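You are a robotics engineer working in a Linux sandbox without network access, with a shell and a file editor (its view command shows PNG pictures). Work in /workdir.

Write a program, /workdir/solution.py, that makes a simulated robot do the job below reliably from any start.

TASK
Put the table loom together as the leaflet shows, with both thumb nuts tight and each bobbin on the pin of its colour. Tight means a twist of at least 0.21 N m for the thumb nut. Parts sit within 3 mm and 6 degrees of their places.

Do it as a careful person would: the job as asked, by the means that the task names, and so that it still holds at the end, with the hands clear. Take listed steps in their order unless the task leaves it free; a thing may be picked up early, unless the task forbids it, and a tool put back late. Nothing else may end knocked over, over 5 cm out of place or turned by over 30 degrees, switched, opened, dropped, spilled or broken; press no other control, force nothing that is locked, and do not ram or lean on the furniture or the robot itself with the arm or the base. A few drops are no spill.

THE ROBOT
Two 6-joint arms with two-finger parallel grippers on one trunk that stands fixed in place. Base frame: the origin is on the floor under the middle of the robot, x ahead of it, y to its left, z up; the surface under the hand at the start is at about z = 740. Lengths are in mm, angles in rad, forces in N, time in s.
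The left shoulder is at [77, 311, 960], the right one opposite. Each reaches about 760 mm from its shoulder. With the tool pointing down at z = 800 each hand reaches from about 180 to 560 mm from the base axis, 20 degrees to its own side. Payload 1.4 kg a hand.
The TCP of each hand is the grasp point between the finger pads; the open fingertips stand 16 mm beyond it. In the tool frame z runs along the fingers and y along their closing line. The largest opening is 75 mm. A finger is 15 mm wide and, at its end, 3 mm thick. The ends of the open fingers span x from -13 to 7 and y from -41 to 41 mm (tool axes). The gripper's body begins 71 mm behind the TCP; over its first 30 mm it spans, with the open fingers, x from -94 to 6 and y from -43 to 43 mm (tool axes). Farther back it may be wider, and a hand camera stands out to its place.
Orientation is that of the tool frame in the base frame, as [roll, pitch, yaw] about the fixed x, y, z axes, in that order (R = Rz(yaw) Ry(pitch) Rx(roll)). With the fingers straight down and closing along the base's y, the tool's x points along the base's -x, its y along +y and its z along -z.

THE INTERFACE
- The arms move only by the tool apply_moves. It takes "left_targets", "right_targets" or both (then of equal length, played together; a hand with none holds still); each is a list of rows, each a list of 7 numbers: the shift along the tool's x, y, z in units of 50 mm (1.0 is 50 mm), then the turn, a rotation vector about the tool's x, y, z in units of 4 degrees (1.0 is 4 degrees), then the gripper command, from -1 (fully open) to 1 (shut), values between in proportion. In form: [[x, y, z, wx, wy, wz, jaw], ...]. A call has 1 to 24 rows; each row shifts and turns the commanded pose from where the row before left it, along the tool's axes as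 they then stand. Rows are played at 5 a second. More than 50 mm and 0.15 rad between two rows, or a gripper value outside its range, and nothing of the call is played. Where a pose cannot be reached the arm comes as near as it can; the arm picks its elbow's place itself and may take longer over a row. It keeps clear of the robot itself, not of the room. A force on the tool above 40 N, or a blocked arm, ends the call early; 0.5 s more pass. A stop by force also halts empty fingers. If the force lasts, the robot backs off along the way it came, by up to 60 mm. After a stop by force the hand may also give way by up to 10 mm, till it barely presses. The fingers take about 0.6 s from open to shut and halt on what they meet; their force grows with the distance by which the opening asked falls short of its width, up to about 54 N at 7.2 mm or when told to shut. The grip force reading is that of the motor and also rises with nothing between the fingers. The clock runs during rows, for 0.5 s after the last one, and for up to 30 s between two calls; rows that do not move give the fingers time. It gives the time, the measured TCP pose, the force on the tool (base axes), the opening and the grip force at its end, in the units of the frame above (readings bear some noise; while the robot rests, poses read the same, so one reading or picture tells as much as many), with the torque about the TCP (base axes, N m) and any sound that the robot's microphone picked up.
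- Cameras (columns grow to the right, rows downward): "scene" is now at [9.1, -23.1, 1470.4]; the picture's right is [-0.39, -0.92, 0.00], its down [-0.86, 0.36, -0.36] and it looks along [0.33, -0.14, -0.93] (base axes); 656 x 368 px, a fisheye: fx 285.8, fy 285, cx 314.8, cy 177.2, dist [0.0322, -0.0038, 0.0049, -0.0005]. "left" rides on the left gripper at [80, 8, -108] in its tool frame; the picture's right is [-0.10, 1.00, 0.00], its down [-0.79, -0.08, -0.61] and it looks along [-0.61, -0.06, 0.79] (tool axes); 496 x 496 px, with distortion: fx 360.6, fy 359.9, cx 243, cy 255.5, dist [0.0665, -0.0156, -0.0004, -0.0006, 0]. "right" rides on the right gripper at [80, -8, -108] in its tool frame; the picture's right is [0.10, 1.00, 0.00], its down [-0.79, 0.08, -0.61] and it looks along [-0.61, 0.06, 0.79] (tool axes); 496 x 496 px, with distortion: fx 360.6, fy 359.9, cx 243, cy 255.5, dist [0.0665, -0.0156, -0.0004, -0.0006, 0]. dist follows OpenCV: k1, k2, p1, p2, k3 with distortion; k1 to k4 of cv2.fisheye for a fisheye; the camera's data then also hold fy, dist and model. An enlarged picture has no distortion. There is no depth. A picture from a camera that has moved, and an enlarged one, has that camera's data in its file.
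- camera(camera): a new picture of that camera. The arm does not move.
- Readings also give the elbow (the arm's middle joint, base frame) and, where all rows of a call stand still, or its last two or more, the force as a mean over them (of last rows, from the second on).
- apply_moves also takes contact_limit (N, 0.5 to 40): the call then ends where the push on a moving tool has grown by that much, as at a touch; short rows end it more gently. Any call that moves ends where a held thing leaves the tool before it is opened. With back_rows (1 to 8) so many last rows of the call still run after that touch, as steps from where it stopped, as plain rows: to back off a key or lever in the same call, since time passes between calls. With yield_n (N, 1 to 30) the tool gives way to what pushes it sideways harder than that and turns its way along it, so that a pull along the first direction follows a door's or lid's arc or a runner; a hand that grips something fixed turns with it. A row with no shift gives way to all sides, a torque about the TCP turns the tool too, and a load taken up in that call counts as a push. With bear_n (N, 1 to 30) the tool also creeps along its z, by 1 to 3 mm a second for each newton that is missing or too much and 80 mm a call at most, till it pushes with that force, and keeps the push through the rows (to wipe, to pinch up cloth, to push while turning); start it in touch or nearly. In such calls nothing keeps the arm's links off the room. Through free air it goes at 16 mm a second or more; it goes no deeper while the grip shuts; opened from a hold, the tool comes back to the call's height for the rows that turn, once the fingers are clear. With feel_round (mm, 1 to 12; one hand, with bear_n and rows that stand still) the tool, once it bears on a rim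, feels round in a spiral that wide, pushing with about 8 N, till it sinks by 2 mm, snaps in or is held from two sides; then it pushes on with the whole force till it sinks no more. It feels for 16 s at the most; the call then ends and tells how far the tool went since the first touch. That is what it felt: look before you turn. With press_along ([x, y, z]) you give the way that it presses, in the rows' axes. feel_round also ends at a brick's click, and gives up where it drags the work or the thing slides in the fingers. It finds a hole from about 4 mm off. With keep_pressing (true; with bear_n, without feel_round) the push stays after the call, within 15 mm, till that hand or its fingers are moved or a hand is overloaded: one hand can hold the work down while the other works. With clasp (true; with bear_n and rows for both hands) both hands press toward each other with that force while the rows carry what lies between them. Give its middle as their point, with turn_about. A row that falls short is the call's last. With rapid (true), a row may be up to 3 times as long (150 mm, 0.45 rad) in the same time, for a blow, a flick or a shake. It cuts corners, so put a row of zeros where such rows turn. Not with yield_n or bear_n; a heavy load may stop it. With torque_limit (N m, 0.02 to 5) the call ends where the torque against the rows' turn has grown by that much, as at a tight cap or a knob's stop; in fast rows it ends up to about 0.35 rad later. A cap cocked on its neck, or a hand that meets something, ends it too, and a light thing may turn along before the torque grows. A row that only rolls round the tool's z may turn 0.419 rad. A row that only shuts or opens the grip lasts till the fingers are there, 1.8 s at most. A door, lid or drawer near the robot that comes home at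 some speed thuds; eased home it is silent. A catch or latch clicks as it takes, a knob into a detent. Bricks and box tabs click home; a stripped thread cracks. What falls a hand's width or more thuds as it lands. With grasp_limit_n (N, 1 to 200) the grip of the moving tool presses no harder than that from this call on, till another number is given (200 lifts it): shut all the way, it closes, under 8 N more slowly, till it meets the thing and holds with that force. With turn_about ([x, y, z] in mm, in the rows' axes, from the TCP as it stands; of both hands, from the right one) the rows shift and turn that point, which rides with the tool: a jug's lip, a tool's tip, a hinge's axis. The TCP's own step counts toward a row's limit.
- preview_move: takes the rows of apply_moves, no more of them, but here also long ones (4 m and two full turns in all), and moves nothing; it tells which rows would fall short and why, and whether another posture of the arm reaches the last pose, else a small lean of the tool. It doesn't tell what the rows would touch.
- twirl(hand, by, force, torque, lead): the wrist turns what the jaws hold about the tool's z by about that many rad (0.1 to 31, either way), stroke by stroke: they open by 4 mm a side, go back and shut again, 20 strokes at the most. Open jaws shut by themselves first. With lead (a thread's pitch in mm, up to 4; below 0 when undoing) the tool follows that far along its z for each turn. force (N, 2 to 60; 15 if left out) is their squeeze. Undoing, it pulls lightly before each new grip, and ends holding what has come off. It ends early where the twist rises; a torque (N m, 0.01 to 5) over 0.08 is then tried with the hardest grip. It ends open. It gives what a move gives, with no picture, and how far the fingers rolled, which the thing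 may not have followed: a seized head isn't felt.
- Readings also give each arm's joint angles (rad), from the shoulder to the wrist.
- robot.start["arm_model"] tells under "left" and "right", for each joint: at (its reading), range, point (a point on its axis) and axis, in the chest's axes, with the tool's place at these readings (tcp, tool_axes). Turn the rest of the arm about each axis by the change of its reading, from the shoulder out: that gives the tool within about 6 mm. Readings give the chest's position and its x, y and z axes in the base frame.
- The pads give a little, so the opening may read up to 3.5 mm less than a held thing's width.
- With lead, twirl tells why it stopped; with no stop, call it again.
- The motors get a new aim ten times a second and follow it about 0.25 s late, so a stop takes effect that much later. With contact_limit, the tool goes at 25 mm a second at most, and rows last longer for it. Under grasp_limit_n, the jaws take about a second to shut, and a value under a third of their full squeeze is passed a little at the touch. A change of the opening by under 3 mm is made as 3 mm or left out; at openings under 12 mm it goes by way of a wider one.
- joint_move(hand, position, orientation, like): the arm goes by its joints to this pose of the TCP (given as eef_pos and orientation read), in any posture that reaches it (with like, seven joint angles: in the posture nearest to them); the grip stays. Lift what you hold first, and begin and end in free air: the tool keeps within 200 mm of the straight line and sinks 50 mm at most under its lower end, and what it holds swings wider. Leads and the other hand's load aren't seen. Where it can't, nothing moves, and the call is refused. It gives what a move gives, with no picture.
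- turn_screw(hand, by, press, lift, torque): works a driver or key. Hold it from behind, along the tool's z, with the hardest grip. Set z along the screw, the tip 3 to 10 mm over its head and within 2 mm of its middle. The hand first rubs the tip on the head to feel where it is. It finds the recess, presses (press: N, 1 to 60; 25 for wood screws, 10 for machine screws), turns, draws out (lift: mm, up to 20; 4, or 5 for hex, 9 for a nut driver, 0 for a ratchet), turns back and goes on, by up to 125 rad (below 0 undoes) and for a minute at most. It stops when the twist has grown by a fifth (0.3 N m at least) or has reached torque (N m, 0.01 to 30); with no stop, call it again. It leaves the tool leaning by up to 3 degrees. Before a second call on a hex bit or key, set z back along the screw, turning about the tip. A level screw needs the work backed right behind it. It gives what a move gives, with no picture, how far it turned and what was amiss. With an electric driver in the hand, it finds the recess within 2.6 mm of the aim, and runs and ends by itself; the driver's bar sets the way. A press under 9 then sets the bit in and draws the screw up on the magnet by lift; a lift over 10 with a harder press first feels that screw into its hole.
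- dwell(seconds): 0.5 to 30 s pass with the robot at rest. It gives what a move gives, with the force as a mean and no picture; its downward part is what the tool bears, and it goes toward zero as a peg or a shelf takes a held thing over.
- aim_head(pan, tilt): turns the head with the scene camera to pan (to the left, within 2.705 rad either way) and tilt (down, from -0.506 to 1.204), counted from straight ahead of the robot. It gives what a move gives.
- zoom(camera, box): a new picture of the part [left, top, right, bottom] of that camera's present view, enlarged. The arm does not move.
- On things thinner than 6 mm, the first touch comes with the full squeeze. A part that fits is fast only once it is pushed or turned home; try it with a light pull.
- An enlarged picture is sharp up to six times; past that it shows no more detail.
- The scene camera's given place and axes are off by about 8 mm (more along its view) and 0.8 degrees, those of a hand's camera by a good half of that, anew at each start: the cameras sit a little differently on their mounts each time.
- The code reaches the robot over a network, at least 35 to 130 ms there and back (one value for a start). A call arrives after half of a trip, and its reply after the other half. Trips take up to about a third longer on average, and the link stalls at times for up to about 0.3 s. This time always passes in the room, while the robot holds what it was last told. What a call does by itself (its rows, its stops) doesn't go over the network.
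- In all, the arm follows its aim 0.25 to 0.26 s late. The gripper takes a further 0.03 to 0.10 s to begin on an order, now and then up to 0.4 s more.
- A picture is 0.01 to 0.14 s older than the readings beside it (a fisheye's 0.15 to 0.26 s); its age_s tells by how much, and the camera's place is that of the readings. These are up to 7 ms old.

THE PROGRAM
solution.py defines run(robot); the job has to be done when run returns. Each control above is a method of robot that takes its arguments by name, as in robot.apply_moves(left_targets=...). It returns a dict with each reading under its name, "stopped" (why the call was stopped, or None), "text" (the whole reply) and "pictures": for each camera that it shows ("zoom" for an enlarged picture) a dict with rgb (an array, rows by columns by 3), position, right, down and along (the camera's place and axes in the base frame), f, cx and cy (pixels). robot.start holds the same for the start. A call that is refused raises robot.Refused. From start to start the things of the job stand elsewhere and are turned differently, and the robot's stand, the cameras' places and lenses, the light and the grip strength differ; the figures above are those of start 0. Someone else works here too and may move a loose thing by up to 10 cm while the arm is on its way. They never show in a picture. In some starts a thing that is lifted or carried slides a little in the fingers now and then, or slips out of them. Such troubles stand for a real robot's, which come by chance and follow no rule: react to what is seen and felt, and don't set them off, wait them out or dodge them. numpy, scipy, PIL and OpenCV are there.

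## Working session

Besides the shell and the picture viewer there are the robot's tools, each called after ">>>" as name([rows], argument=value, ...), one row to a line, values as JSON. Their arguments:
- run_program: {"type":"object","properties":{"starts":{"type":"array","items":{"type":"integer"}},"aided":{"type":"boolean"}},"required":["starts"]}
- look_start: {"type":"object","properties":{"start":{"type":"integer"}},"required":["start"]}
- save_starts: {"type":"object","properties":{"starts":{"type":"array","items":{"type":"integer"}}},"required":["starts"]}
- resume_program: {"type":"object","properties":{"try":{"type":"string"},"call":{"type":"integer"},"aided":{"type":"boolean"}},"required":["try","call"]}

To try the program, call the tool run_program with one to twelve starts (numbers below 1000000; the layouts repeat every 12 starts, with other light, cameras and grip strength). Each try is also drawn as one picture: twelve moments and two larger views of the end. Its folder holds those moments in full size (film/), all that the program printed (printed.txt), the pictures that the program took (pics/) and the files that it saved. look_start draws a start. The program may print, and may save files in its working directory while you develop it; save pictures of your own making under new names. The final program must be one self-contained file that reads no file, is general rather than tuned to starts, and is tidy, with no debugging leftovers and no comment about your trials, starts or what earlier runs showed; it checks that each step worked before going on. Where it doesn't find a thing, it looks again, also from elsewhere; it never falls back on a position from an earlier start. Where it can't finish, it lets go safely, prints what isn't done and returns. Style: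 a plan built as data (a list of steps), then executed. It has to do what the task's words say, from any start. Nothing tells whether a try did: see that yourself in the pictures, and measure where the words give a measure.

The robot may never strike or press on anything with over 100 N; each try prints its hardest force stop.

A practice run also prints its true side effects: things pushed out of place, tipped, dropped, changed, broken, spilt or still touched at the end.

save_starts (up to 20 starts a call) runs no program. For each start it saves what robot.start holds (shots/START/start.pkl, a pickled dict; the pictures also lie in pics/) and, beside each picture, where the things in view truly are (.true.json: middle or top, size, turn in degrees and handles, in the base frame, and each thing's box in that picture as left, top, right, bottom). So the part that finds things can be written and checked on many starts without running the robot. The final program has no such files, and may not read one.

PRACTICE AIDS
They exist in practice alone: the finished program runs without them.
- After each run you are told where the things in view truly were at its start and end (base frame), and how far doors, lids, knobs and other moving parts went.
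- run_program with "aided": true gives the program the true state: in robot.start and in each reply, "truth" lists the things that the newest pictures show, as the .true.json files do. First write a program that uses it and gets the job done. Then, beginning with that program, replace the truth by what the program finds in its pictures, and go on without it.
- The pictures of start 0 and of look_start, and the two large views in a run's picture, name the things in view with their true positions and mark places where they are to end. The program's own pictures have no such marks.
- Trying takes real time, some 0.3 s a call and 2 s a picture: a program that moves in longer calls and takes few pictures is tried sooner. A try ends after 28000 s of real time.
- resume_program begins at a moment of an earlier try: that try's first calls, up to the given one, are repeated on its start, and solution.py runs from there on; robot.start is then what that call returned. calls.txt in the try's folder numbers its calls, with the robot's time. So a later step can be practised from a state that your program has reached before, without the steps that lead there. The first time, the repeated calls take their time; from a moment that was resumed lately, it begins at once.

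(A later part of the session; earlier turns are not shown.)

```bash
cd /workdir && cat dev/hooks.py dev/e11.py dev/offline.py dev/lib.py dev/sum.py dev/sub.py build.py; python3 dev/sum.py 025
```

```text
# ======================= DEV =======================
import os, pickle, time
np.set_printoptions(precision=1, suppress=True, linewidth=220)
_T = {'f': None, 'n': 0, 'calls': 0, 't0': time.time(), 'rt': 0.0, 'clock': 0}
def dg(g): return np.r_[g[:3], np.asarray(g[3:6]) / DEG]
def log(*a):
    if _T['f'] is None: _T['f'] = open('trace.txt', 'w', buffering=1)
    print(f"[{_T['calls']:3d} {time.time() - _T['t0']:4.0f}s]", *a, file=_T['f'])
def show(fit, text):
    _T['n'] += 1
    log(f"  p{_T['n']:03d}", text)
    os.makedirs('ov', exist_ok=True)
    for k, pic in enumerate(fit.pictures):
        s = 1.5 if pic.size[0] < 1000 else 1
        im = cv2.resize(pic.rgb[..., ::-1], None, fx=s, fy=s, interpolation=cv2.INTER_CUBIC)
        for p in fit.probes:
            if p.picture is pic:
                for (u, v), m in zip((p.pixels() + .5) * s - .5, p.miss):
                    cv2.circle(im, (int(round(u * 8)), int(round(v * 8))), 8, (0, 255, 0) if abs(m) < 1 else (255, 0, 255), -1, cv2.LINE_AA, 3)
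        cv2.imwrite(f"ov/p{_T['n']:03d}{'' if k == 0 else k}.jpg", im, [1, 88])
class Rec:
    def __init__(s, robot): s.r = robot; s.start = robot.start; s.Refused = robot.Refused; s.log = [('start', {}, robot.start)]; s.last = robot.start; s.keep = False
    def __getattr__(s, n):
        def f(**k):
            t = time.time(); r = getattr(s.r, n)(**k); _T['calls'] += 1; _T['rt'] += time.time() - t; s.last = r
            if s.keep: s.log.append((n, k, r))
            for line in r.get('text', '').split('\n'):
                if 'sound' in line.lower() or 'heard' in line.lower(): log('  HEARD', line[:200])
            return r
        return f
def save_state(job, name='state'):
    b = job.bench; nodes = b.things + b.lost + b.fences + list(b.pins.values()); i = 0
    while i < len(nodes):
        if isinstance(nodes[i].parent, Thing) and nodes[i].parent not in nodes: nodes.append(nodes[i].parent)
        i += 1
    idx = lambda n: None if n is None else nodes.index(n) if n in nodes else n.name
    d = dict(v=2, calls=_T['calls'], fisheye=b.fisheye, head=b.head.local, headcov=b.head.cov, start=b.robot.start0 if 'start0' in b.robot.__dict__ else b.robot.start,
             nodes=[dict({k: v for k, v in t.__dict__.items() if k != 'shape'}, parent=idx(t.parent)) for t in nodes],
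             things=list(map(idx, b.things)), lost=list(map(idx, b.lost)), fences=list(map(idx, b.fences)), pins={k: idx(v) for k, v in b.pins.items()}, board=idx(b.board),
             arms=[dict(state=a.calibration.state, cov=a.calibration.cov, cam=a.camera.local, held=idx(a.held), sense=a.calibration.sense, hand=a.hand.local, fingers=[f.local for f in a.fingers], limbs=[f.local for f in a.limbs],
                        rest={k: v for k, v in a.__dict__.items() if isinstance(v, (np.ndarray, float, int))}) for a in b.arms])
    pickle.dump(d, open(f"{name}_{_T['calls']}.pkl", 'wb')); log('saved', name, _T['calls'])
def load_state(robot, path):
    d = pickle.load(open(path, 'rb')); robot.start = robot.start0 = d['start']; job = Job(robot); b = job.bench; _T['calls'] = d['calls']
    b.fisheye = d['fisheye']; b.head = Node('head', d['head'], cov=d.get('headcov', spread(8, .8))); nodes = []
    node = lambda i: None if i is None else nodes[i] if isinstance(i, int) else [a.hand for a in b.arms if a.name == i][0]
    if 'v' in d:
        for t in d['nodes']: n = Thing(t['name'], t['local']); n.__dict__.update(t); nodes.append(n)
        for n in nodes: n.parent = node(n.parent)
        b.things, b.lost, b.fences = (list(map(node, d[k])) for k in ('things', 'lost', 'fences')); b.pins = {k: node(v) for k, v in d['pins'].items()}; b.board = node(d['board'])
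    for a, s in zip(b.arms, d['arms']):
        a.calibration.state, a.camera.local, a.held, a.hand.local = s['state'], s['cam'], node(s['held']), s['hand']; a.__dict__.update(s['rest']); a.calibration.sense = s['sense']
        if 'v' in d: a.calibration.cov = s['cov']
        for f, m in zip(a.fingers + a.limbs, s['fingers'] + s['limbs']): f.local = m
    return job
def desc(arm, T):
    q, sp, room, _ = arm.calibration.inverse(T[None]); z = T[:3, 2]
    return f'{T[:3,3].round()} lean {np.degrees(np.arccos(-z[2])):.0f} az {np.degrees(np.arctan2(z[1],z[0])):.0f} tiltY {np.degrees(np.arcsin(T[2,1])):.0f} spare {sp[0]:.0f} room {room[0]:.2f}'
_run = globals().get('run')
def run(robot):
    import traceback
    _T.update(f=None, n=0, calls=0, t0=time.time(), rt=0.0)
    R = Rec(robot)
    try: (globals().get('experiment') or _run)(R)
    except Exception: log(traceback.format_exc()); print('CRASH', traceback.format_exc().split(chr(10))[-2][:150])
    finally:
        log('end; robot time', round(_T['rt']), 'cpu', round(time.process_time()), 'clock', R.last.get('clock'))
        if R.keep: pickle.dump(R.log, open('log.pkl', 'wb'))
def truth_of(b, part):
    """truth minus estimate, of the part's middle"""
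    ts = [t for t in b.robot.last.get('truth') or [] if part.name in t['name']]
    if not ts: return ''
    t = min(ts, key=lambda t: np.linalg.norm(np.array(t['centre']) - part.middle))
    return f"truth-est {np.array(t['centre']) - part.middle} tilt {t.get('tilt')}"
_tighten = Tightener.tighten
def _safe(self):
    import traceback
    try: _tighten(self)
    except (Setback, self.bench.robot.Refused): raise
    except Exception: log(traceback.format_exc()); self.nut.tight = True
Tightener.tighten = _safe
Job.TRIES = 5
def print(*a, _p=print, **k):
    if 'file' in k or not str(a[0]).startswith('Setback'): _p(*a, **k)
exec(open('/workdir/dev/lib.py').read())
_h=open('/workdir/dev/hooks.py').read(); exec(_h[_h.index('def desc('):_h.index('_run =')])
import json
exec(_h[_h.index('def save_state('):_h.index('def desc(')]); _T={'calls':0}
def truth_of(*a): return ''
class _R: pass
def state(path): return load_state(_R(), path)
def picdata(path):
    d=json.load(open(path.replace('.png','.json'))); d['rgb']=cv2.imread(path)[...,::-1].copy(); return d
def pics_of(run): return sorted(p for p in glob.glob(f'/workdir/runs/{run}/pics/*zoom.png'))
def pano(path, head):
    d=pickle.load(open(path[:-3]+'pkl','rb')); d['rgb']=cv2.imread(path)[...,::-1].copy(); return Picture(d, head)
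def fresh(k):
    """job after the first survey of start k (12..23), from saved pictures"""
    import os
    if os.path.exists(f'/tmp/fresh{k}_16.pkl'): return state(f'/tmp/fresh{k}_16.pkl')
    job=state(f'/workdir/runs/023_start{k}/state_16.pkl'); b=job.bench; pics=pics_of(f'023_start{k}')[-2:]
    b.panorama=lambda: pano(f'/workdir/runs/023_start{k}/pano_14.png', b.head)
    b.shoot=lambda arm,*a: Picture(picdata(pics[b.arms.index(arm)]), arm.camera)
    print('missing', job.surveyor.survey()); save_state(job, f'/tmp/fresh{k}'); return job
import glob,pickle,sys,time
sys.path.insert(0,'/workdir/dev')
log=print
def show(f,t): print(t)
for _f in sorted(glob.glob('/workdir/src/*.py')):
    exec(compile(open(_f).read(),_f,'exec'))
from mont import mont
np.set_printoptions(precision=2,suppress=True,linewidth=200)
def campose(d): 
    return pose(d['position'],Rotation.from_matrix(np.array([d['right'],d['down'],d['along']]).T).as_matrix())
def dg(g): return np.r_[g[:3],g[3:]/DEG]
def overlay(fit,pic,scale=2,box=None):
    im=cv2.resize(pic.rgb[...,::-1],None,fx=scale,fy=scale,interpolation=cv2.INTER_CUBIC).copy()
    for p in fit.probes:
        if p.picture is pic:
            miss=p.miss if p.miss is not None else np.zeros(len(p))
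            for (u,v),m in zip((p.pixels()+.5)*scale-.5,miss):
                cv2.circle(im,(int(round(u*8)),int(round(v*8))),9,(0,255,0) if abs(m)<1 else (255,0,255),-1,cv2.LINE_AA,3)
    return im
def loadlog(run): return pickle.load(open(glob.glob(f'/workdir/runs/{run:03d}_*/log.pkl')[0],'rb'))
def true_world(truth):
    out=[]
    for t in truth:
        k=[k for k in SHAPES if k in t['name']]
        if not k: continue
        k=k[0]; x,y,z=t['centre']; yaw=t['yaw']*DEG
        if k in('board','side','rail','tray'): yaw+=np.pi/2
        z0=z if k=='roller' else t['foot_top_z'][0]
        out.append(Node(t['name'],flat(x,y,z0,yaw),SHAPES[k],cov=spread((1,1,.05),(.05,.05,1))))
    return out
"""python3 dev/sum.py RUN : one line per start of steps and setbacks"""
import glob,re,sys
for d in sorted(glob.glob(f'/workdir/runs/{sys.argv[1]}_start*'),key=lambda d:int(d.split('start')[1])):
    out=[]; step=None; last=''
    for l in open(d+'/trace.txt'):
        m=re.match(r'\[\s*(\d+)\s+(\d+)s\] (STEP|SETBACK|end|  STOPPED|  gone:|  HEARD|Traceback)(.*)',l)
        if not m: continue
        c,t,k,r=m.groups(); r=r.strip()
        if k=='STEP': step=r.replace('fit the ','').replace('tighten the ','T:')
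        elif k=='SETBACK': out.append(f'{c}<{step}> {r[:60]}')
        elif k=='end': out.append(f'end {t}s')
        else: out.append(f'{c} {k.strip()} {r[:45]}')
    print(d.split('start')[1]+':',' | '.join(out)[:int(sys.argv[2]) if len(sys.argv)>2 else 900])
def sub(p,*pairs):
    p=p if p.startswith('/') else '/workdir/'+p
    s=open(p).read()
    for a,b in pairs:
        assert s.count(a)==1,(p,a,s.count(a))
        s=s.replace(a,b)
    open(p,'w').write(s)
def between(p,a,b,new):
    """replace from the start of a up to (not including) b"""
    p=p if p.startswith('/') else '/workdir/'+p
    s=open(p).read(); assert s.count(a)==1,(a,s.count(a)); i=s.index(a); j=len(s) if b is None else s.index(b,i+len(a))
    open(p,'w').write(s[:i]+new+s[j:])
"""python3 build.py [final | dev [experiment file]]"""
import glob, sys
text = ''.join(open(f).read() for f in sorted(glob.glob('/workdir/src/*.py')))
if sys.argv[1] == 'final':
    text = ''.join(l for l in text.splitlines(True) if not l.rstrip().endswith('#DEV'))
else:
    text += open('/workdir/dev/hooks.py').read() + ''.join(open(f).read() for f in sys.argv[2:])
compile(text, 'solution.py', 'exec')
open('/workdir/solution.py', 'w').write(text)
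24: 197<warp roller> the roller does not go in | 213 gone: roller white [378.9   0.3 757.2] | 275<warp roller> something is in the way | 360<warp roller> the roller does not go in | 376 gone: roller white [379.7  -1.9 756.8] | 447<warp roller> the roller does not go in | 463 gone: roller white [380.6   0.7 758.6] | 528<warp roller> something is in the way | end 1760s
25: 320<T:right nut> the nut is not seen | 413<T:right nut> something is in the way | 514<left nut> the nut does not go in | 681<T:left nut> the nut does not go down | 692 gone: nut None [623.9   7.4 846.1] | 714<left nut> something is in the way | 733<left nut> the nut is not seen | 745 gone: nut None [545.8  84.  747.5] | 764<left nut> the nut is not seen | 788<left nut> the grip missed | end 3607s
26: 155<heddle> the heddle does not go in | 193<heddle> something is in the way | 209 gone: heddle None [381.8  -3.7 750.2] | 317<warp roller> something is in the way | 339<warp roller> the roller is not seen | 354<warp roller> the roller is not seen | 369<warp roller> the roller is not seen | 384<warp roller> the roller is not seen | end 1374s
27: 143<heddle> the heddle does not go in | 159 gone: heddle None [378.9  -1.2 744.1] | 218<warp roller> something is in the way | 234 gone: roller white [382.9   1.  760.6] | 243<warp roller> the board nearby is not seen | 254 gone: roller white [389.9  -0.5 755.3] | 273<warp roller> there is no free way | 289 gone: roller white [382.4   0.3 757.8] | 315<warp roller> something is in the way | 342<warp roller> there is no free way | end 1189s
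28: 316<T:right nut> something is in the way | 325 gone: nut None [ 634.5 -197.5  850.2] | 333<T:right nut> something is in the way | 335 STOPPED right: stopped in row 3 (right hand): the for | 335<T:right nut> stopped in row 3 (right hand): the force on the tool passed  | 337 STOPPED right: stopped in row 4 (right hand): the for | 337<T:right nut> stopped in row 4 (right hand): the force on the tool passed  | 339 STOPPED right: stopped in row 5 (right hand): the for | 339<T:right nut> stopped in row 5 (right hand): the force on the tool passed  | 341 STOPPED right: stopped in row 4 (right hand): the for | 343 STOPPED right: stopped in row 5 (right hand): the for | 345 STOPPED right: stopped in row 3 (right hand): the for | end 1198s
29: end 2673s
30: 144<warp roller> something is in the way | 160 gone: roller white [380.9   0.4 760. ] | 171<warp roller> the roller is not seen | 181 gone: roller white [391.4   3.  755.5] | 209<warp roller> something is in the way | 236<warp roller> there is no free way | 263<warp roller> there is no free way | end 1013s
31: 142<heddle> the heddle does not go in | 249<warp roller> the warp roller does not sit in its place | 259 gone: roller white [662.1 -61.  829.7] | 271<warp roller> something is in the way | 283 gone: roller white [654.8 -54.  828.7] | 299<warp roller> the grip missed | 311 gone: roller white [647.3 -59.6 827.6] | 388<kilim roller> the roller does not go in | 403 gone: roller red [379.8   0.8 757.5] | 418<kilim roller> the roller is not seen | end 1362s
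32: 312<T:right nut> something is in the way | 337<T:right nut> something is in the way | 363<T:right nut> something is in the way | 386<T:right nut> something is in the way | 397 gone: nut None [ 615.5 -144.   848.5] | 413<T:right nut> something is in the way | end 1385s
33: 90<heddle> the heddle is not seen | 105<heddle> the heddle is not seen | 122<heddle> the heddle is not seen | 137<heddle> the heddle is not seen | 152<heddle> the heddle is not seen | end 634s
34: 113<heddle> something is in the way | 128 gone: heddle None [385.9  -1.3 754.5] | 184<heddle> the heddle does not go in | 199 gone: heddle None [377.3   0.2 747.2] | 211<heddle> something is in the way | 222 gone: heddle None [384.1   2.2 739.5] | 250<heddle> the heddle is not seen | 266 gone: heddle None [378.8   0.4 742.8] | 275<heddle> the board nearby is not seen | end 976s
35: 150<warp roller> something is in the way | 166 gone: roller white [382.   -0.4 760.1] | 542<left nut> the bobbin nearby is not seen | 551 gone: bobbin red [ 543.6 -367.   743.6] | 688 gone: nut None [615.2   0.  845. ] | 726<left nut> the grip missed | 738 gone: nut None [515.4 239.2 746.3] | 808<left nut> the left nut is not found | 888<left nut> the left nut is not found | 935<left nut> the grip missed | 947 gone: nut None [524.9 279.5 766. ] | 963<left nut> the grip missed | end 3637s
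```

```bash
cd /workdir/runs && awk '{c=substr($0,2,3)+0} c>=85 && c<=156' 025_start26/trace.txt | cut -c1-230 | grep -v "lag " | head -70
```

```text
[ 93  450s]   p027 survey boa 0.86 sid 0.91 sid 0.98 hed 0.68 rol 0.94 rol 0.91 rai 0.87 rai 0.86 com 0.73 bob 0.84 bob 0.82 bob 0.84 nut 0.94 nut 0.96 head [ 0.  -0.1 -0.2  0.  -0.  -0. ]
[ 94  453s]   p028 look left hand [-0.4 -0.4 -0.2 -0.   0.  -0.1] rest [  0.8 812.5] !roller 0.25/20
[ 95  456s]   p029 look right hand [ 0.   0.1  0.   0.  -0.   0. ] rest [  0.8 729. ]
[ 95  456s] saved state 95
[ 95  456s] STEP fit the heddle
[ 95  456s]   direct 2.7
[ 95  456s]   leg 2.7 left pick [540. 108. 852.] lean 83 az 1 tiltY 0 spare 231 room 0.32 put [617. -31. 856.] lean 82 az -89 tiltY 0 spare 25 room 0.31 grip [-25.2   0.  107.7]
[ 98  470s]   p030 look left hand [ 0.1  0.4 -0.8  0.1  0.   0. ] rest [ 0.8 92.2] heddle [ 0.7 -0.1 -0.  -0.   0.   0.1] [ 0.9 93. ]
[100  475s]   p031 look left hand [-0.2  0.   0.7 -0.1 -0.1 -0. ] rest [  0.7 122.8] heddle [ 0.   0.2  0.   0.   0.  -0.1] [  1. 128.]
[100  475s]   at grip, off [-2.1  1.2 -1.3  0.  -0.2 -0. ]
[101  478s]   width 9.2 of 10.0
[103  486s]   p032 look left hand [ 0.1  0.1  0.  -0.  -0.   0. ] rest [ 0.7 97.6] heddle [-0.2  0.1 -0.   0.4  0.1 -0. ] [  1. 119.]
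[107  508s]   p033 look left hand [-2.3 -0.1 -0.7 -0.   0.2 -0. ] rest [  0.9 700.1] heddle [ 1.3 -1.   0.6  0.7  1.4  0.1] [  0.9 318.6]
[110  521s]   p034 look left hand [ 1.4  0.1  0.1  0.1 -0.1 -0.1] rest [  0.9 994.6] heddle [ 0.8 -0.   0.7  0.8  0.5  0.6] [  0.7 185.7]
[110  521s]   over seat, off [ 5.2  0.8  2.8  0.8 -0.9 -0.8] truth-est [-3.5 -7.1 -3.8] tilt 10
[113  530s]   p035 look left hand [ 0.2  0.3 -0.   0.1 -0.  -0. ] rest [   0.9 1056.4] heddle [ 1.1  0.   0.4  0.2 -0.   0.1] [  0.8 188.5]
[113  530s]   over seat, off [-1.3 -0.3 -3.4  0.1  0.1 -0.2] truth-est [-4.1 -7.4 -1.8] tilt 9
[114  538s]   pressed, off [-0.9 -1.5 14.3 -0.6 -0.2 -0.9] F [-2.   1.4  6.3]
[116  544s]   p036 look left hand [-0.3  0.6  1.1  0.1 -0.  -0. ] rest [   0.9 1000.9] heddle [ 0.2  0.2 -0.2  0.3 -0.1  0. ] [  0.8 188.5]
[116  544s]   seen, off [-1.1 -0.6 15.2 -0.7 -0.3 -1.3] truth-est [-4.5 -7.9 -1.2] tilt 0
[120  557s]   p037 look left hand [-0.1 -0.5 -1.  -0.1  0.   0. ] rest [   0.8 1028.2] heddle [-0.1 -0.1 -0.1 -0.4  0.1  0. ] [  0.8 192.1]
[120  557s]   over seat, off [ 0.6 -0.1 -0.3  0.  -0.3  0.6] truth-est [-3.6 -5.8 -2.7] tilt 9
[121  565s]   pressed, off [-3.9 -3.3 14.  -0.8  0.3 -1. ] F [-3.1  0.8  5.7]
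[123  571s]   p038 look left hand [ 0.5  0.9  1.6  0.1 -0.  -0. ] rest [   0.9 1001.6] heddle [-1.  -0.4 -0.2 -0.  -0.3  0. ] [  0.7 170.5]
[123  571s]   seen, off [-3.7 -2.  16.7 -1.1  0.2 -1. ] truth-est [-4.3 -6.9 -2.7] tilt 1
[127  582s]   p039 look left hand [-0.3 -0.2 -1.1  0.  -0.   0. ] rest [   0.8 1019.2] heddle [ 1.1  0.   0.1  0.1  0.8 -0.1] [  0.8 196.7]
[127  582s]   over seat, off [-0.9 -1.2  1.1  0.7  0.5  0. ] truth-est [-2.8 -5.1 -2.3] tilt 8
[128  591s]   pressed, off [-0.9 -4.1 15.3 -0.8 -1.  -1.4] F [-3.   0.8  5.4]
[130  595s]   p040 look left hand [-0.1  0.5  0.8  0.   0.  -0. ] rest [   0.9 1000.3] heddle [-0.1 -0.4 -0.1  0.3  0.1  0. ] [  0.8 178.2]
[130  595s]   seen, off [-1.3 -3.3 16.1 -0.6 -1.  -1.8] truth-est [-2.5 -6.2 -2.1] tilt 1
[134  608s]   p041 look left hand [ 0.6  0.1 -0.9 -0.  -0.   0. ] rest [   0.8 1034.6] heddle [-0.2  0.  -0.4 -0.3  0.3 -0.2] [  0.8 187.1]
[134  608s]   over seat, off [ 0.3  0.9 -1.5  0.2  0.1  0.3] truth-est [-3.6 -5.6 -1.6] tilt 9
[135  616s]   pressed, off [-3.  -3.8 14.5 -0.5  0.1 -1.4] F [-3.2  1.8  6.5]
[137  620s]   p042 look left hand [-0.1  0.7  0.8  0.1  0.  -0. ] rest [  0.9 996.7] heddle [-0.  -0.1 -0.6  0.1  0.   0.1] [  0.7 178.2]
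[137  620s]   seen, off [-3.3 -2.3 15.4 -0.4  0.  -1.5] truth-est [-3.5 -7.  -2.4] tilt 1
[141  637s]   p043 look left hand [ 0.2 -0.4 -0.8 -0.  -0.   0. ] rest [   0.8 1037.6] heddle [ 0.1  0.  -0.2 -0.1  0.5 -0.1] [  0.8 187.1]
[141  637s]   over seat, off [-0.8 -0.  -1.2  0.5  0.1  0. ] truth-est [-2.6 -5.5 -2.9] tilt 9
[142  645s]   pressed, off [-2.6 -3.4 15.9 -0.6 -0.2 -1.3] F [-3.7  1.   4.9]
[144  649s]   p044 look left hand [ 0.4  0.  -0.1  0.   0.  -0. ] rest [  0.9 993.7] heddle [-1.4 -0.7 -1.8  0.  -1.2 -0.6] [  0.7 183.8]
[144  649s]   seen, off [-2.9 -1.7 17.3 -1.8  0.4 -1.3] truth-est [-4.3 -8.1 -4.3] tilt 1
[148  664s]   p045 look left hand [-0.1  0.2  0.2  0.1 -0.  -0. ] rest [   0.9 1010. ] heddle [1.5 0.  0.4 0.2 1.8 0.3] [  0.8 190.4]
[148  664s]   over seat, off [ 2.9  0.2  2.1  2.  -1.   0.3] truth-est [-2.2 -5.  -3.1] tilt 10
[151  674s]   p046 look left hand [-0.1 -0.3 -0.9 -0.  -0.   0. ] rest [   0.8 1030. ] heddle [ 0.5  0.  -0.1  0.  -0.  -0. ] [  0.8 181.5]
[151  674s]   over seat, off [-0.2 -1.  -2.4 -0.2  0.5 -0.2] truth-est [-2.5 -5.3 -2.7] tilt 9
[152  683s]   pressed, off [-3.2 -3.2 14.2 -0.6 -0.2 -1.3] F [-2.4 -0.1  6.5]
[154  688s]   p047 look left hand [ 0.2  0.4  0.7  0.  -0.  -0. ] rest [  0.9 998.7] heddle [-0.3 -0.4 -0.4  0.   0.1  0.3] [  0.7 160.5]
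[154  688s]   seen, off [-3.4 -2.1 15.2 -0.4 -0.5 -1.4] truth-est [-3.9 -6.1 -2.2] tilt 1
[155  692s] SETBACK the heddle does not go in
```

```bash
cd /workdir/runs && awk '{c=substr($0,2,3)+0} c>=76 && c<=114' 025_start34/trace.txt | cut -c1-230 | head -50; echo; awk '{c=substr($0,2,3)+0} c>=76 && c<=106' 025_start33/trace.txt | cut -c1-230 | head -30
```

```text
[ 77  387s]   p024 look left hand [ 0.  -0.3 -0.2 -0.   0.  -0.1] rest [  0.9 922.1] side [ 0.2 -0.1 -0.1  0.   0.   0.1] [  0.9 428.6]
[ 77  387s]   over seat, off [ 0.8  1.2 -0.5 -0.  -0.1  0.1] truth-est [-7.4 -1.5 -0.4] tilt 7
[ 78  396s]   pressed, off [-1.6 -1.3 -1.2 -0.4 -0.   0.1] F [-1.   1.5  1.5]
[ 80  402s]   p025 look left hand [ 0.7  0.6  1.6 -0.1 -0.1  0. ] rest [  0.9 907.2] side [-0.1  0.   0.  -0.   0.1  0. ] [  0.9 400.6]
[ 80  402s]   seen, off [-0.5 -0.6  0.5 -0.4 -0.   0.1] truth-est [-7.9 -0.8 -0.5] tilt 1
[ 84  412s]   p026 look left hand [-0.5 -0.4 -0.2 -0.   0.  -0. ] rest [  0.9 875.7] side [-0.2 -0.2  0.1  0.2 -0.   0. ] [  0.9 424.8]
[ 84  412s]   released, off [-0.2 -0.2  0.1  0.2 -0.   0. ] truth-est [-8.2 -1.8 -0.1] tilt 0
[ 93  438s]   p027 survey boa 0.82 sid 0.88 sid 0.87 hed 0.73 rol 0.93 rol 0.88 rai 0.79 rai 0.78 com 0.74 bob 0.85 bob 0.85 bob 0.82 nut 0.94 nut 0.92 head [ 0.1 -0.1  0.1  0.   0.  -0. ]
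[ 94  442s]   p028 look left hand [ 0.1  0.4  0.3 -0.1 -0.1 -0. ] rest [  0.8 841.1]
[ 95  444s]   p029 look right hand [-0.   0.2  0.   0.1 -0.   0. ] rest [  0.8 795.2]
[ 95  444s] saved state 95
[ 95  444s] STEP fit the heddle
[ 95  445s]   direct 2.2
[ 95  445s]   leg 2.2 right pick [543. 148. 851.] lean 75 az -0 tiltY 0 spare 64 room 0.57 put [617. -43. 856.] lean 75 az 90 tiltY 0 spare 33 room 0.30 grip [-25.3   0.  108.4]
[ 97  454s]     lag [ 0.5 -0.  -0.3 -0.4 -0.   0.1] bias [0. 0. 0. 0. 0. 0.] trail [ 1.  1.  1. -1.  1.  1.]
[ 98  456s]   p030 look right hand [-3.9  0.9 -0.9  0.2  0.1  0. ] rest [  0.5 122.2] heddle [ 0.2 -0.7 -0.   0.   0.   0.7] [ 0.8 88. ]
[ 99  459s]     lag [-0.   0.3  2.5  0.6 -0.2 -0.3] bias [ 0.5 -0.  -0.3 -0.4 -0.   0.1] trail [ 1.   1.   0.9 -1.   1.   1. ]
[100  460s]   p031 look right hand [-0.8  1.4  0.4  0.2 -0.1 -0. ] rest [  0.4 194.7] heddle [ 0.1 -0.2 -0.   0.   0.   0.2] [  0.8 132. ] !board 0.09/22 !side 0.39/100 !rail 0.38/50
[100  460s]   at grip, off [-0.9  1.3 -2.1 -0.5  0.1  0.1]
[101  463s]     lag [-0.3  0.4 -2.4 -0.2  0.1  0.3] bias [ 0.4  0.2  2.2  0.3 -0.2 -0.2] trail [ 1.  1.  1. -1.  1.  1.]
[102  464s]   p032 look right hand [ 0.2 -0.2  0.1  0.   0.   0.1] rest [  0.3 155.4] heddle [-0.   0.2  0.  -0.  -0.  -0.1] [  0.8 127. ] !board 0.00/16 !side 0.36/105
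[102  464s]   at grip, off [ 0.6 -0.8  2.5  0.2 -0.1 -0.1]
[103  467s]     lag [ 2.3 -0.3  0.8 -0.1  0.  -0.2] bias [ 0.2  0.6 -0.1  0.1 -0.2  0.1] trail [ 1.  1.  1. -1.  1.  1.]
[104  470s]   p033 look right hand [-0.  -0.2 -0.5 -0.   0.1  0. ] rest [  0.4 192.3] heddle [-0.   0.2  0.  -0.  -0.  -0.1] [  0.8 135.6] !board 0.09/22 !side 0.38/103
[104  470s]   at grip, off [-2.3 -0.1 -1.2  0.1  0.   0.3]
[105  473s]   width 8.8 of 10.0
[107  477s]   p034 look right hand [ 0.1  0.1  0.5  0.  -0.  -0. ] rest [ 0.5 97.6] heddle [-0.   0.   0.   0.1  0.2 -0.1] [  0.9 123. ]
[110  495s]     lag [-2.2 -1.2 -0.7  0.3  0.   0. ] bias [ 2.5  0.3  0.6 -0.1 -0.1 -0.1] trail [-0.8  1.   1.  -1.  -0.9  1. ]
[112  502s]   p035 look right hand [-1.5  0.1 -1.2  0.   0.2  0.1] rest [  0.8 699.1] heddle [2.6 0.9 0.  0.2 2.3 0.6] [  0.8 297.8]
[113  508s]     lag [ -0.   -2.2 -49.6  -3.8   7.2  -4.3] bias [ 0.3 -0.9 -0.1  0.2 -0.1 -0. ] trail [ 0.5  1.   1.  -1.   0.3  1. ]
[113  508s] SETBACK something is in the way

[ 84  384s]   p024 survey boa 0.95 sid 0.90 sid 0.94 hed 0.79 rol 0.94 rol 0.90 rai 0.79 rai 0.88 com 0.85 bob 0.92 bob 0.86 bob 0.88 nut 0.96 nut 0.96 head [ 0.1 -0.1  0.1  0.   0.   0. ]
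[ 85  401s]   p025 look left hand [-0.6 -0.  -0.4 -0.   0.  -0.1] rest [  0.6 852.4] !bobbin 0.26/19 !bobbin 0.38/24 !bobbin 0.38/26
[ 86  405s]   p026 look right hand [ 0.1  0.1  0.1  0.  -0.   0. ] rest [  0.8 824.3]
[ 86  405s] saved state 86
[ 86  405s] STEP fit the heddle
[ 86  405s]   direct 2.9
[ 86  405s]   leg 2.9 right pick [523. 193. 851.] lean 83 az -0 tiltY -0 spare 35 room 0.52 put [598.   2. 856.] lean 83 az 90 tiltY 0 spare 45 room 0.27 grip [-25.2   0.  107.7]
[ 88  416s]     lag [ 0.5 -0.7 -4.1 -0.5  0.2 -0.3] bias [0. 0. 0. 0. 0. 0.] trail [ 1.   1.  -0.2 -1.   1.   1. ]
[ 89  419s]   p027 look right hand [-15.4   9.1  -1.    2.6   0.7   1.4] rest [ 0.7 76.8] heddle [ 0.3 -0.2 -0.   0.  -0.   0.2] [ 0.4 86. ]
[ 90  421s]   p028 look right hand [-10.    6.7  -0.8   1.8   0.4   0.7] rest [ 0.4 76.8] heddle [ 4.4 -1.9 -0.2  0.1  0.   1.2] [ 0.4 86. ]
[ 90  421s] SETBACK the heddle is not seen
[ 99  453s]   p029 survey boa 0.94 sid 0.89 sid 0.94 hed 0.76 rol 0.94 rol 0.91 rai 0.79 rai 0.90 com 0.84 bob 0.92 bob 0.88 bob 0.88 nut 0.96 nut 0.98 head [ 0.  -0.1  0.1  0.   0.   0. ]
[100  457s]   p030 look left hand [-0.2 -0.  -0.3 -0.  -0.   0. ] rest [  0.6 848.6] !bobbin 0.24/19 !bobbin 0.35/26
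[101  460s]   p031 look right hand [-1.2  1.1 -1.1  0.2  0.3 -0.1] rest [  0.8 804.2]
[101  460s] saved state 101
[101  460s] STEP fit the heddle
[101  460s]   direct 3.0
[101  460s]   leg 3.0 right pick [522. 193. 851.] lean 83 az -0 tiltY -0 spare 34 room 0.51 put [598.   2. 856.] lean 83 az 90 tiltY 0 spare 44 room 0.27 grip [-25.2   0.  107.7]
[103  470s]     lag [ 0.5 -0.5  2.5  0.2 -0.3  0.3] bias [ 0.5 -0.7 -4.1 -0.5  0.2 -0.3] trail [ 1.   1.  -0.3 -1.   1.   1. ]
[104  472s]   p032 look right hand [-14.5   8.3   1.4   2.7   0.8   1.2] rest [ 0.7 82.2] heddle [ 0.5 -0.  -0.  -0.  -0.   0. ] [ 0.4 91. ]
[105  476s]   p033 look right hand [-14.2   8.1   1.1   2.6   0.7   1.2] rest [ 0.7 83.6] heddle [ 3.5 -0.2 -0.2 -0.   0.   0.2] [ 0.4 90. ]
[105  476s] SETBACK the heddle is not seen
```

```bash
cd /workdir && python3 dev/mont.py /tmp/m.jpg 3 660 runs/025_start26/ov/p035.jpg runs/025_start26/ov/p0351.jpg runs/025_start26/ov/p036.jpg runs/025_start34/ov/p035.jpg runs/025_start34/ov/p0351.jpg runs/025_start33/ov/p027.jpg; cat dev/mont.py
```

```text
import sys,cv2,numpy as np
def mont(files,out,cols=3,size=520):
    ims=[]
    for f in files:
        im=cv2.imread(f) if isinstance(f,str) else f
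        s=size/max(im.shape[:2]); im=cv2.resize(im,None,fx=s,fy=s,interpolation=cv2.INTER_AREA if s<1 else cv2.INTER_CUBIC)
        c=np.zeros((size,size,3),np.uint8); c[:im.shape[0],:im.shape[1]]=im[:size,:size]
        if isinstance(f,str): cv2.putText(c,f.split('/')[-1][:-4],(4,14),0,0.5,(0,255,255),1)
        ims.append(c)
    while len(ims)%cols: ims.append(np.zeros_like(ims[0]))
    cv2.imwrite(out,np.vstack([np.hstack(ims[i:i+cols]) for i in range(0,len(ims),cols)]))
if __name__=='__main__': mont(sys.argv[4:],sys.argv[1],int(sys.argv[2]),int(sys.argv[3]))
```

View /tmp/m.jpg

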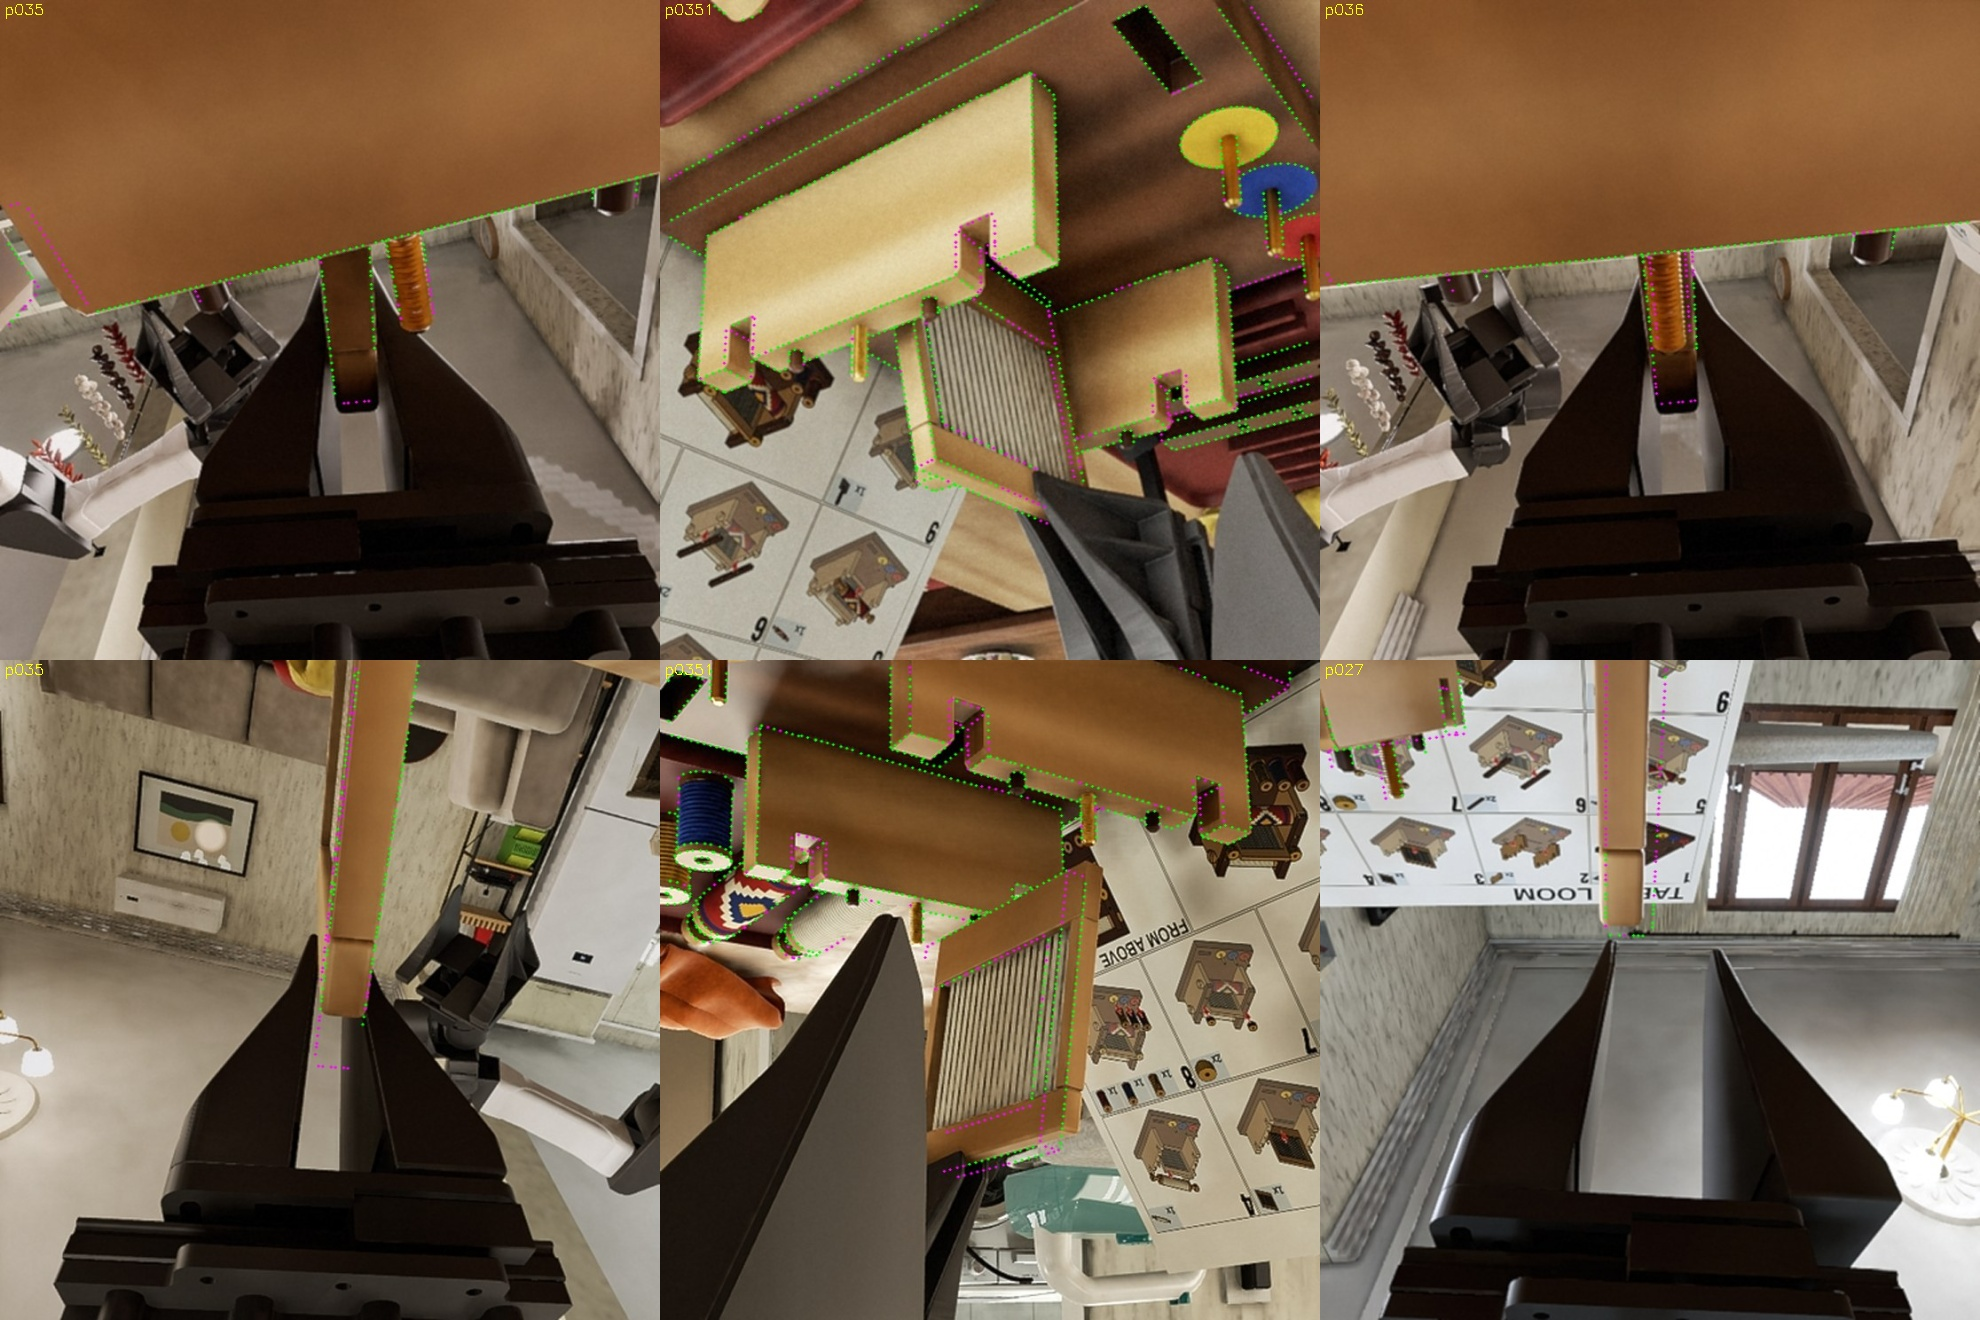

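```bash
cd /workdir/runs && awk '{c=substr($0,2,3)+0} c>=280 && c<=345' 025_start28/trace.txt | cut -c1-210 | grep -v survey | head -60
```

```text
[280  997s]     lag [-1.2  3.   4.2  0.7 -0.5  0.1] bias [ 1.6 -0.8  1.1 -0.2 -0.2  0.1] trail [-1.   1.   1.  -1.  -1.  -0.9]
[282 1001s]   p085 look right hand [-0.7  0.6 -0.1 -0.1 -0.1  0. ] rest [   0.9 1812.9] nut [ 0.9 -0.1 -1.3  0.2  0.3 -0.2] [ 1. 92.]
[283 1006s]     lag [-0.7 -0.6 -4.3 -0.   0.3  0.1] bias [ 0.4  2.2  5.3  0.5 -0.7  0.2] trail [-1.   1.   1.  -1.  -1.  -0.9]
[285 1010s]   p086 look right hand [-0.3  0.   0.4  0.   0.1 -0. ] rest [   0.8 1828.2] nut [ 0.2  0.  -0.2  0.   0.  -0. ] [ 1. 94.]
[285 1010s]   over seat, off [ 0.6  0.2  4.6 -0.  -0.2 -0.3] truth-est [ 1.2 -0.6 -0.4] tilt 1
[286 1015s]   pressed, off [-0.3 -0.5 -0.8  0.1 -0.1 -0.1] F [ 3.6 -0.9  1.9]
[288 1019s]   p087 look right hand [ 0.2 -0.   0.3  0.   0.  -0. ] rest [   0.6 1892.9] nut [ 0.1 -0.  -0.1 -0.   0.   0. ] [ 0.8 84. ] !bobbin 0.30/44 !bobbin 0.35/68 !bobbin 0.23/36
[288 1019s]   seen, off [ 0.2 -0.6 -0.5  0.1  0.  -0.1] truth-est [ 0.9 -0.7 -0.4] tilt 0
[292 1029s]   p088 look right hand [ 0.1 -0.5 -0.2 -0.  -0.  -0. ] rest [   0.6 1960.6] nut [ 0.1 -1.1 -0.4  0.5  0.1  0. ] [  0.8 122. ] !bobbin 0.37/44 !bobbin 0.33/68
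[292 1029s]   released, off [ 0.1 -1.1 -0.3  0.5  0.1 -0. ] truth-est [ 0.4 -0.8 -0.6] tilt 0
[302 1050s]   p090 look left hand [-0.4 -0.2  0.  -0.   0.  -0.1] rest [  0.6 555.9] !comb 0.24/34 !bobbin 0.14/14 !bobbin 0.35/22
[303 1051s]   p091 look right hand [-0.2 -0.1 -0.7 -0.  -0.  -0.1] rest [  0.9 679.5]
[303 1051s] saved state 303
[303 1051s] STEP tighten the right nut
[303 1053s]   stroke 7.5 right 10 [ 606. -205.  865.] lean 67 az 84 tiltY -0 spare 18 room 0.38 -> [ 598. -201.  865.] lean 67 az 39 tiltY -1 spare 186 room 0.93 [-6.  0. 15.]
[305 1059s]     lag [ 0.9 -0.5  4.3 -0.5 -0.3 -0.1] bias [-0.4  1.6  1.   0.5 -0.4  0.3] trail [ 1.  -0.1  1.  -1.  -1.  -1. ]
[306 1062s]   p092 look right hand [-1.6  1.2 -0.3 -0.2  0.2  0. ] rest [  0.8 471.8] nut [ 0.  -0.   0.2 -0.   0.   0. ] [ 0.8 55. ] !roller 0.31/49 !roller 0.22/67
[307 1064s]     lag [-2.4  0.7 -2.5  0.2  0.7 -0.1] bias [ 0.5  1.   5.3 -0.  -0.7  0.2] trail [ 1.   1.   1.  -1.  -1.  -0.9]
[308 1066s]   p093 look right hand [ 0.2 -0.2  0.1 -0.   0.1  0. ] rest [  0.7 448.6] nut [-0. -0.  0.  0. -0. -0.] [ 0.4 69. ] !roller 0.23/64 !roller 0.32/57
[309 1068s]   p094 look right hand [ 0.1 -0.1  0.1 -0.   0.1 -0. ] rest [  0.7 455.8] nut [ 6.7 -1.2 -0.1  0.4 -0.1 -0. ] [ 1. 70.] !roller 0.20/64 !roller 0.26/57
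[309 1068s]   at grip, off [-3.2 -0.3  3.3 -0.5 -0.6  0. ]
[310 1072s]     lag [ 2.5  0.8  7.  -0.  -0.9  0.2] bias [-1.9  1.7  2.9  0.2 -0.   0.1] trail [ 1.  -1.   1.  -1.  -1.  -0.7]
[311 1074s]   p095 look right hand [-0.9 -0.1  0.  -0.   0.  -0. ] rest [  0.7 472.6] nut [ 0.   0.  -0.1  0.  -0.   0. ] [ 0.9 70. ] !roller 0.34/62 !roller 0.34/65
[311 1074s]   at grip, off [-4.8 -0.8 -8.1  0.   1.  -0.2]
[312 1077s]     lag [ 1.6 -1.1  2.7 -0.  -0.4 -0. ] bias [ 0.7  2.5  9.9  0.1 -0.9  0.3] trail [ 1.  1.  1. -1. -1. -1.]
[313 1078s]   p096 look right hand [ 0.2 -0.  -1.8 -0.   0.   0. ] rest [  0.7 450.2] nut [-0.   0.   0.1 -0.  -0.  -0. ] [ 0.5 73. ] !roller 0.17/66 !roller 0.20/50
[314 1080s]   p097 look right hand [-0.1  0.  -1.8 -0.   0.   0. ] rest [  0.7 465.2] nut [6.7 0.1 0.2 0.3 0.  0. ] [ 0.9 75. ] !roller 0.27/63 !roller 0.13/54
[314 1080s]   at grip, off [-7.1  1.2 -3.2 -0.3  0.3  0. ]
[314 1080s]   nut at 5.81 truth-est [-13.2  -0.5  -1. ] tilt 0
[315 1092s]     lag [ -2.   -0.7 -12.8  -0.    2.    0. ] bias [ 2.2  1.4 12.6  0.1 -1.4  0.2] trail [-1.  1. -1.  1. -1. -1.]
[316 1103s]     lag [-10.6  -0.2 -27.2  -2.4   4.2  -0.3] bias [ 0.2  0.7 -0.2  0.1  0.7  0.3] trail [-1.  1. -1.  1. -1. -1.]
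[316 1103s] SETBACK something is in the way
[325 1132s]   board 0.90 at [ 591.3 -125.1  740. ]
[325 1133s]   gone: nut None [ 634.5 -197.5  850.2]
[326 1142s]   p100 look left hand [-0.2 -0.1  0.  -0.   0.  -0.1] rest [  0.7 526.6]
[327 1144s]   p101 look right hand [ 1.1 -1.1 -0.8 -0.3 -0.2 -0.2] rest [  0.8 660.1]
[331 1149s]   p102 examine nut 0.80/283 at [ 620.9 -197.8  857.7] lean 0 moved [-13.6   0.1  -0.1   0.1   0.2  -0. ] overlap False truth-est [ 3.1 -1.2 -0.7] tilt 0
[331 1149s] saved state 331
[331 1149s] STEP tighten the right nut
[331 1150s]   stroke 5.7 right 8 [ 619. -208.  867.] lean 52 az 78 tiltY -0 spare 22 room 0.58 -> [ 613. -205.  867.] lean 52 az 43 tiltY -0 spare 119 room 1.01 [-6.  0. 15.]
[333 1162s]     lag [11.5  5.7 22.2  0.8 -5.8  0.4] bias [ 0.2  0.7 -0.2  0.1  0.7  0.3] trail [ 1. -1.  1. -1. -1. -1.]
[333 1162s] SETBACK something is in the way
[335 1168s]   STOPPED right: stopped in row 3 (right hand): the force on the tool passed its limit at 40 N (the readings are from after the stop); the commanded pose is now the measured one F [ 0.9 -0.9  2.1]
[335 1168s] SETBACK stopped in row 3 (right hand): the force on the tool passed its limit at 40 N (the readings are from after the stop); the commanded pose is now the measured one
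[337 1174s]   STOPPED right: stopped in row 4 (right hand): the force on the tool passed its limit at 40 N (the readings are from after the stop); the commanded pose is now the measured one F [ 4.8 -1.7  0. ]
[337 1174s] SETBACK stopped in row 4 (right hand): the force on the tool passed its limit at 40 N (the readings are from after the stop); the commanded pose is now the measured one
[339 1180s]   STOPPED right: stopped in row 5 (right hand): the force on the tool passed its limit at 40 N (the readings are from after the stop); the commanded pose is now the measured one F [ 2.8 -1.2  0.4]
[339 1180s] SETBACK stopped in row 5 (right hand): the force on the tool passed its limit at 40 N (the readings are from after the stop); the commanded pose is now the measured one
[341 1186s]   STOPPED right: stopped in row 4 (right hand): the force on the tool passed its limit at 40 N (the readings are from after the stop); the commanded pose is now the measured one F [ 1.2  0.5 -0.1]
[343 1193s]   STOPPED right: stopped in row 5 (right hand): the force on the tool passed its limit at 40 N (the readings are from after the stop); the commanded pose is now the measured one F [0.8 0.2 0. ]
[345 1198s]   STOPPED right: stopped in row 3 (right hand): the force on the tool passed its limit at 40 N (the readings are from after the stop); the commanded pose is now the measured one F [ 2.4 -0.5 -1.6]
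[345 1198s] end; robot time 1043 cpu 110 clock 444.8
```

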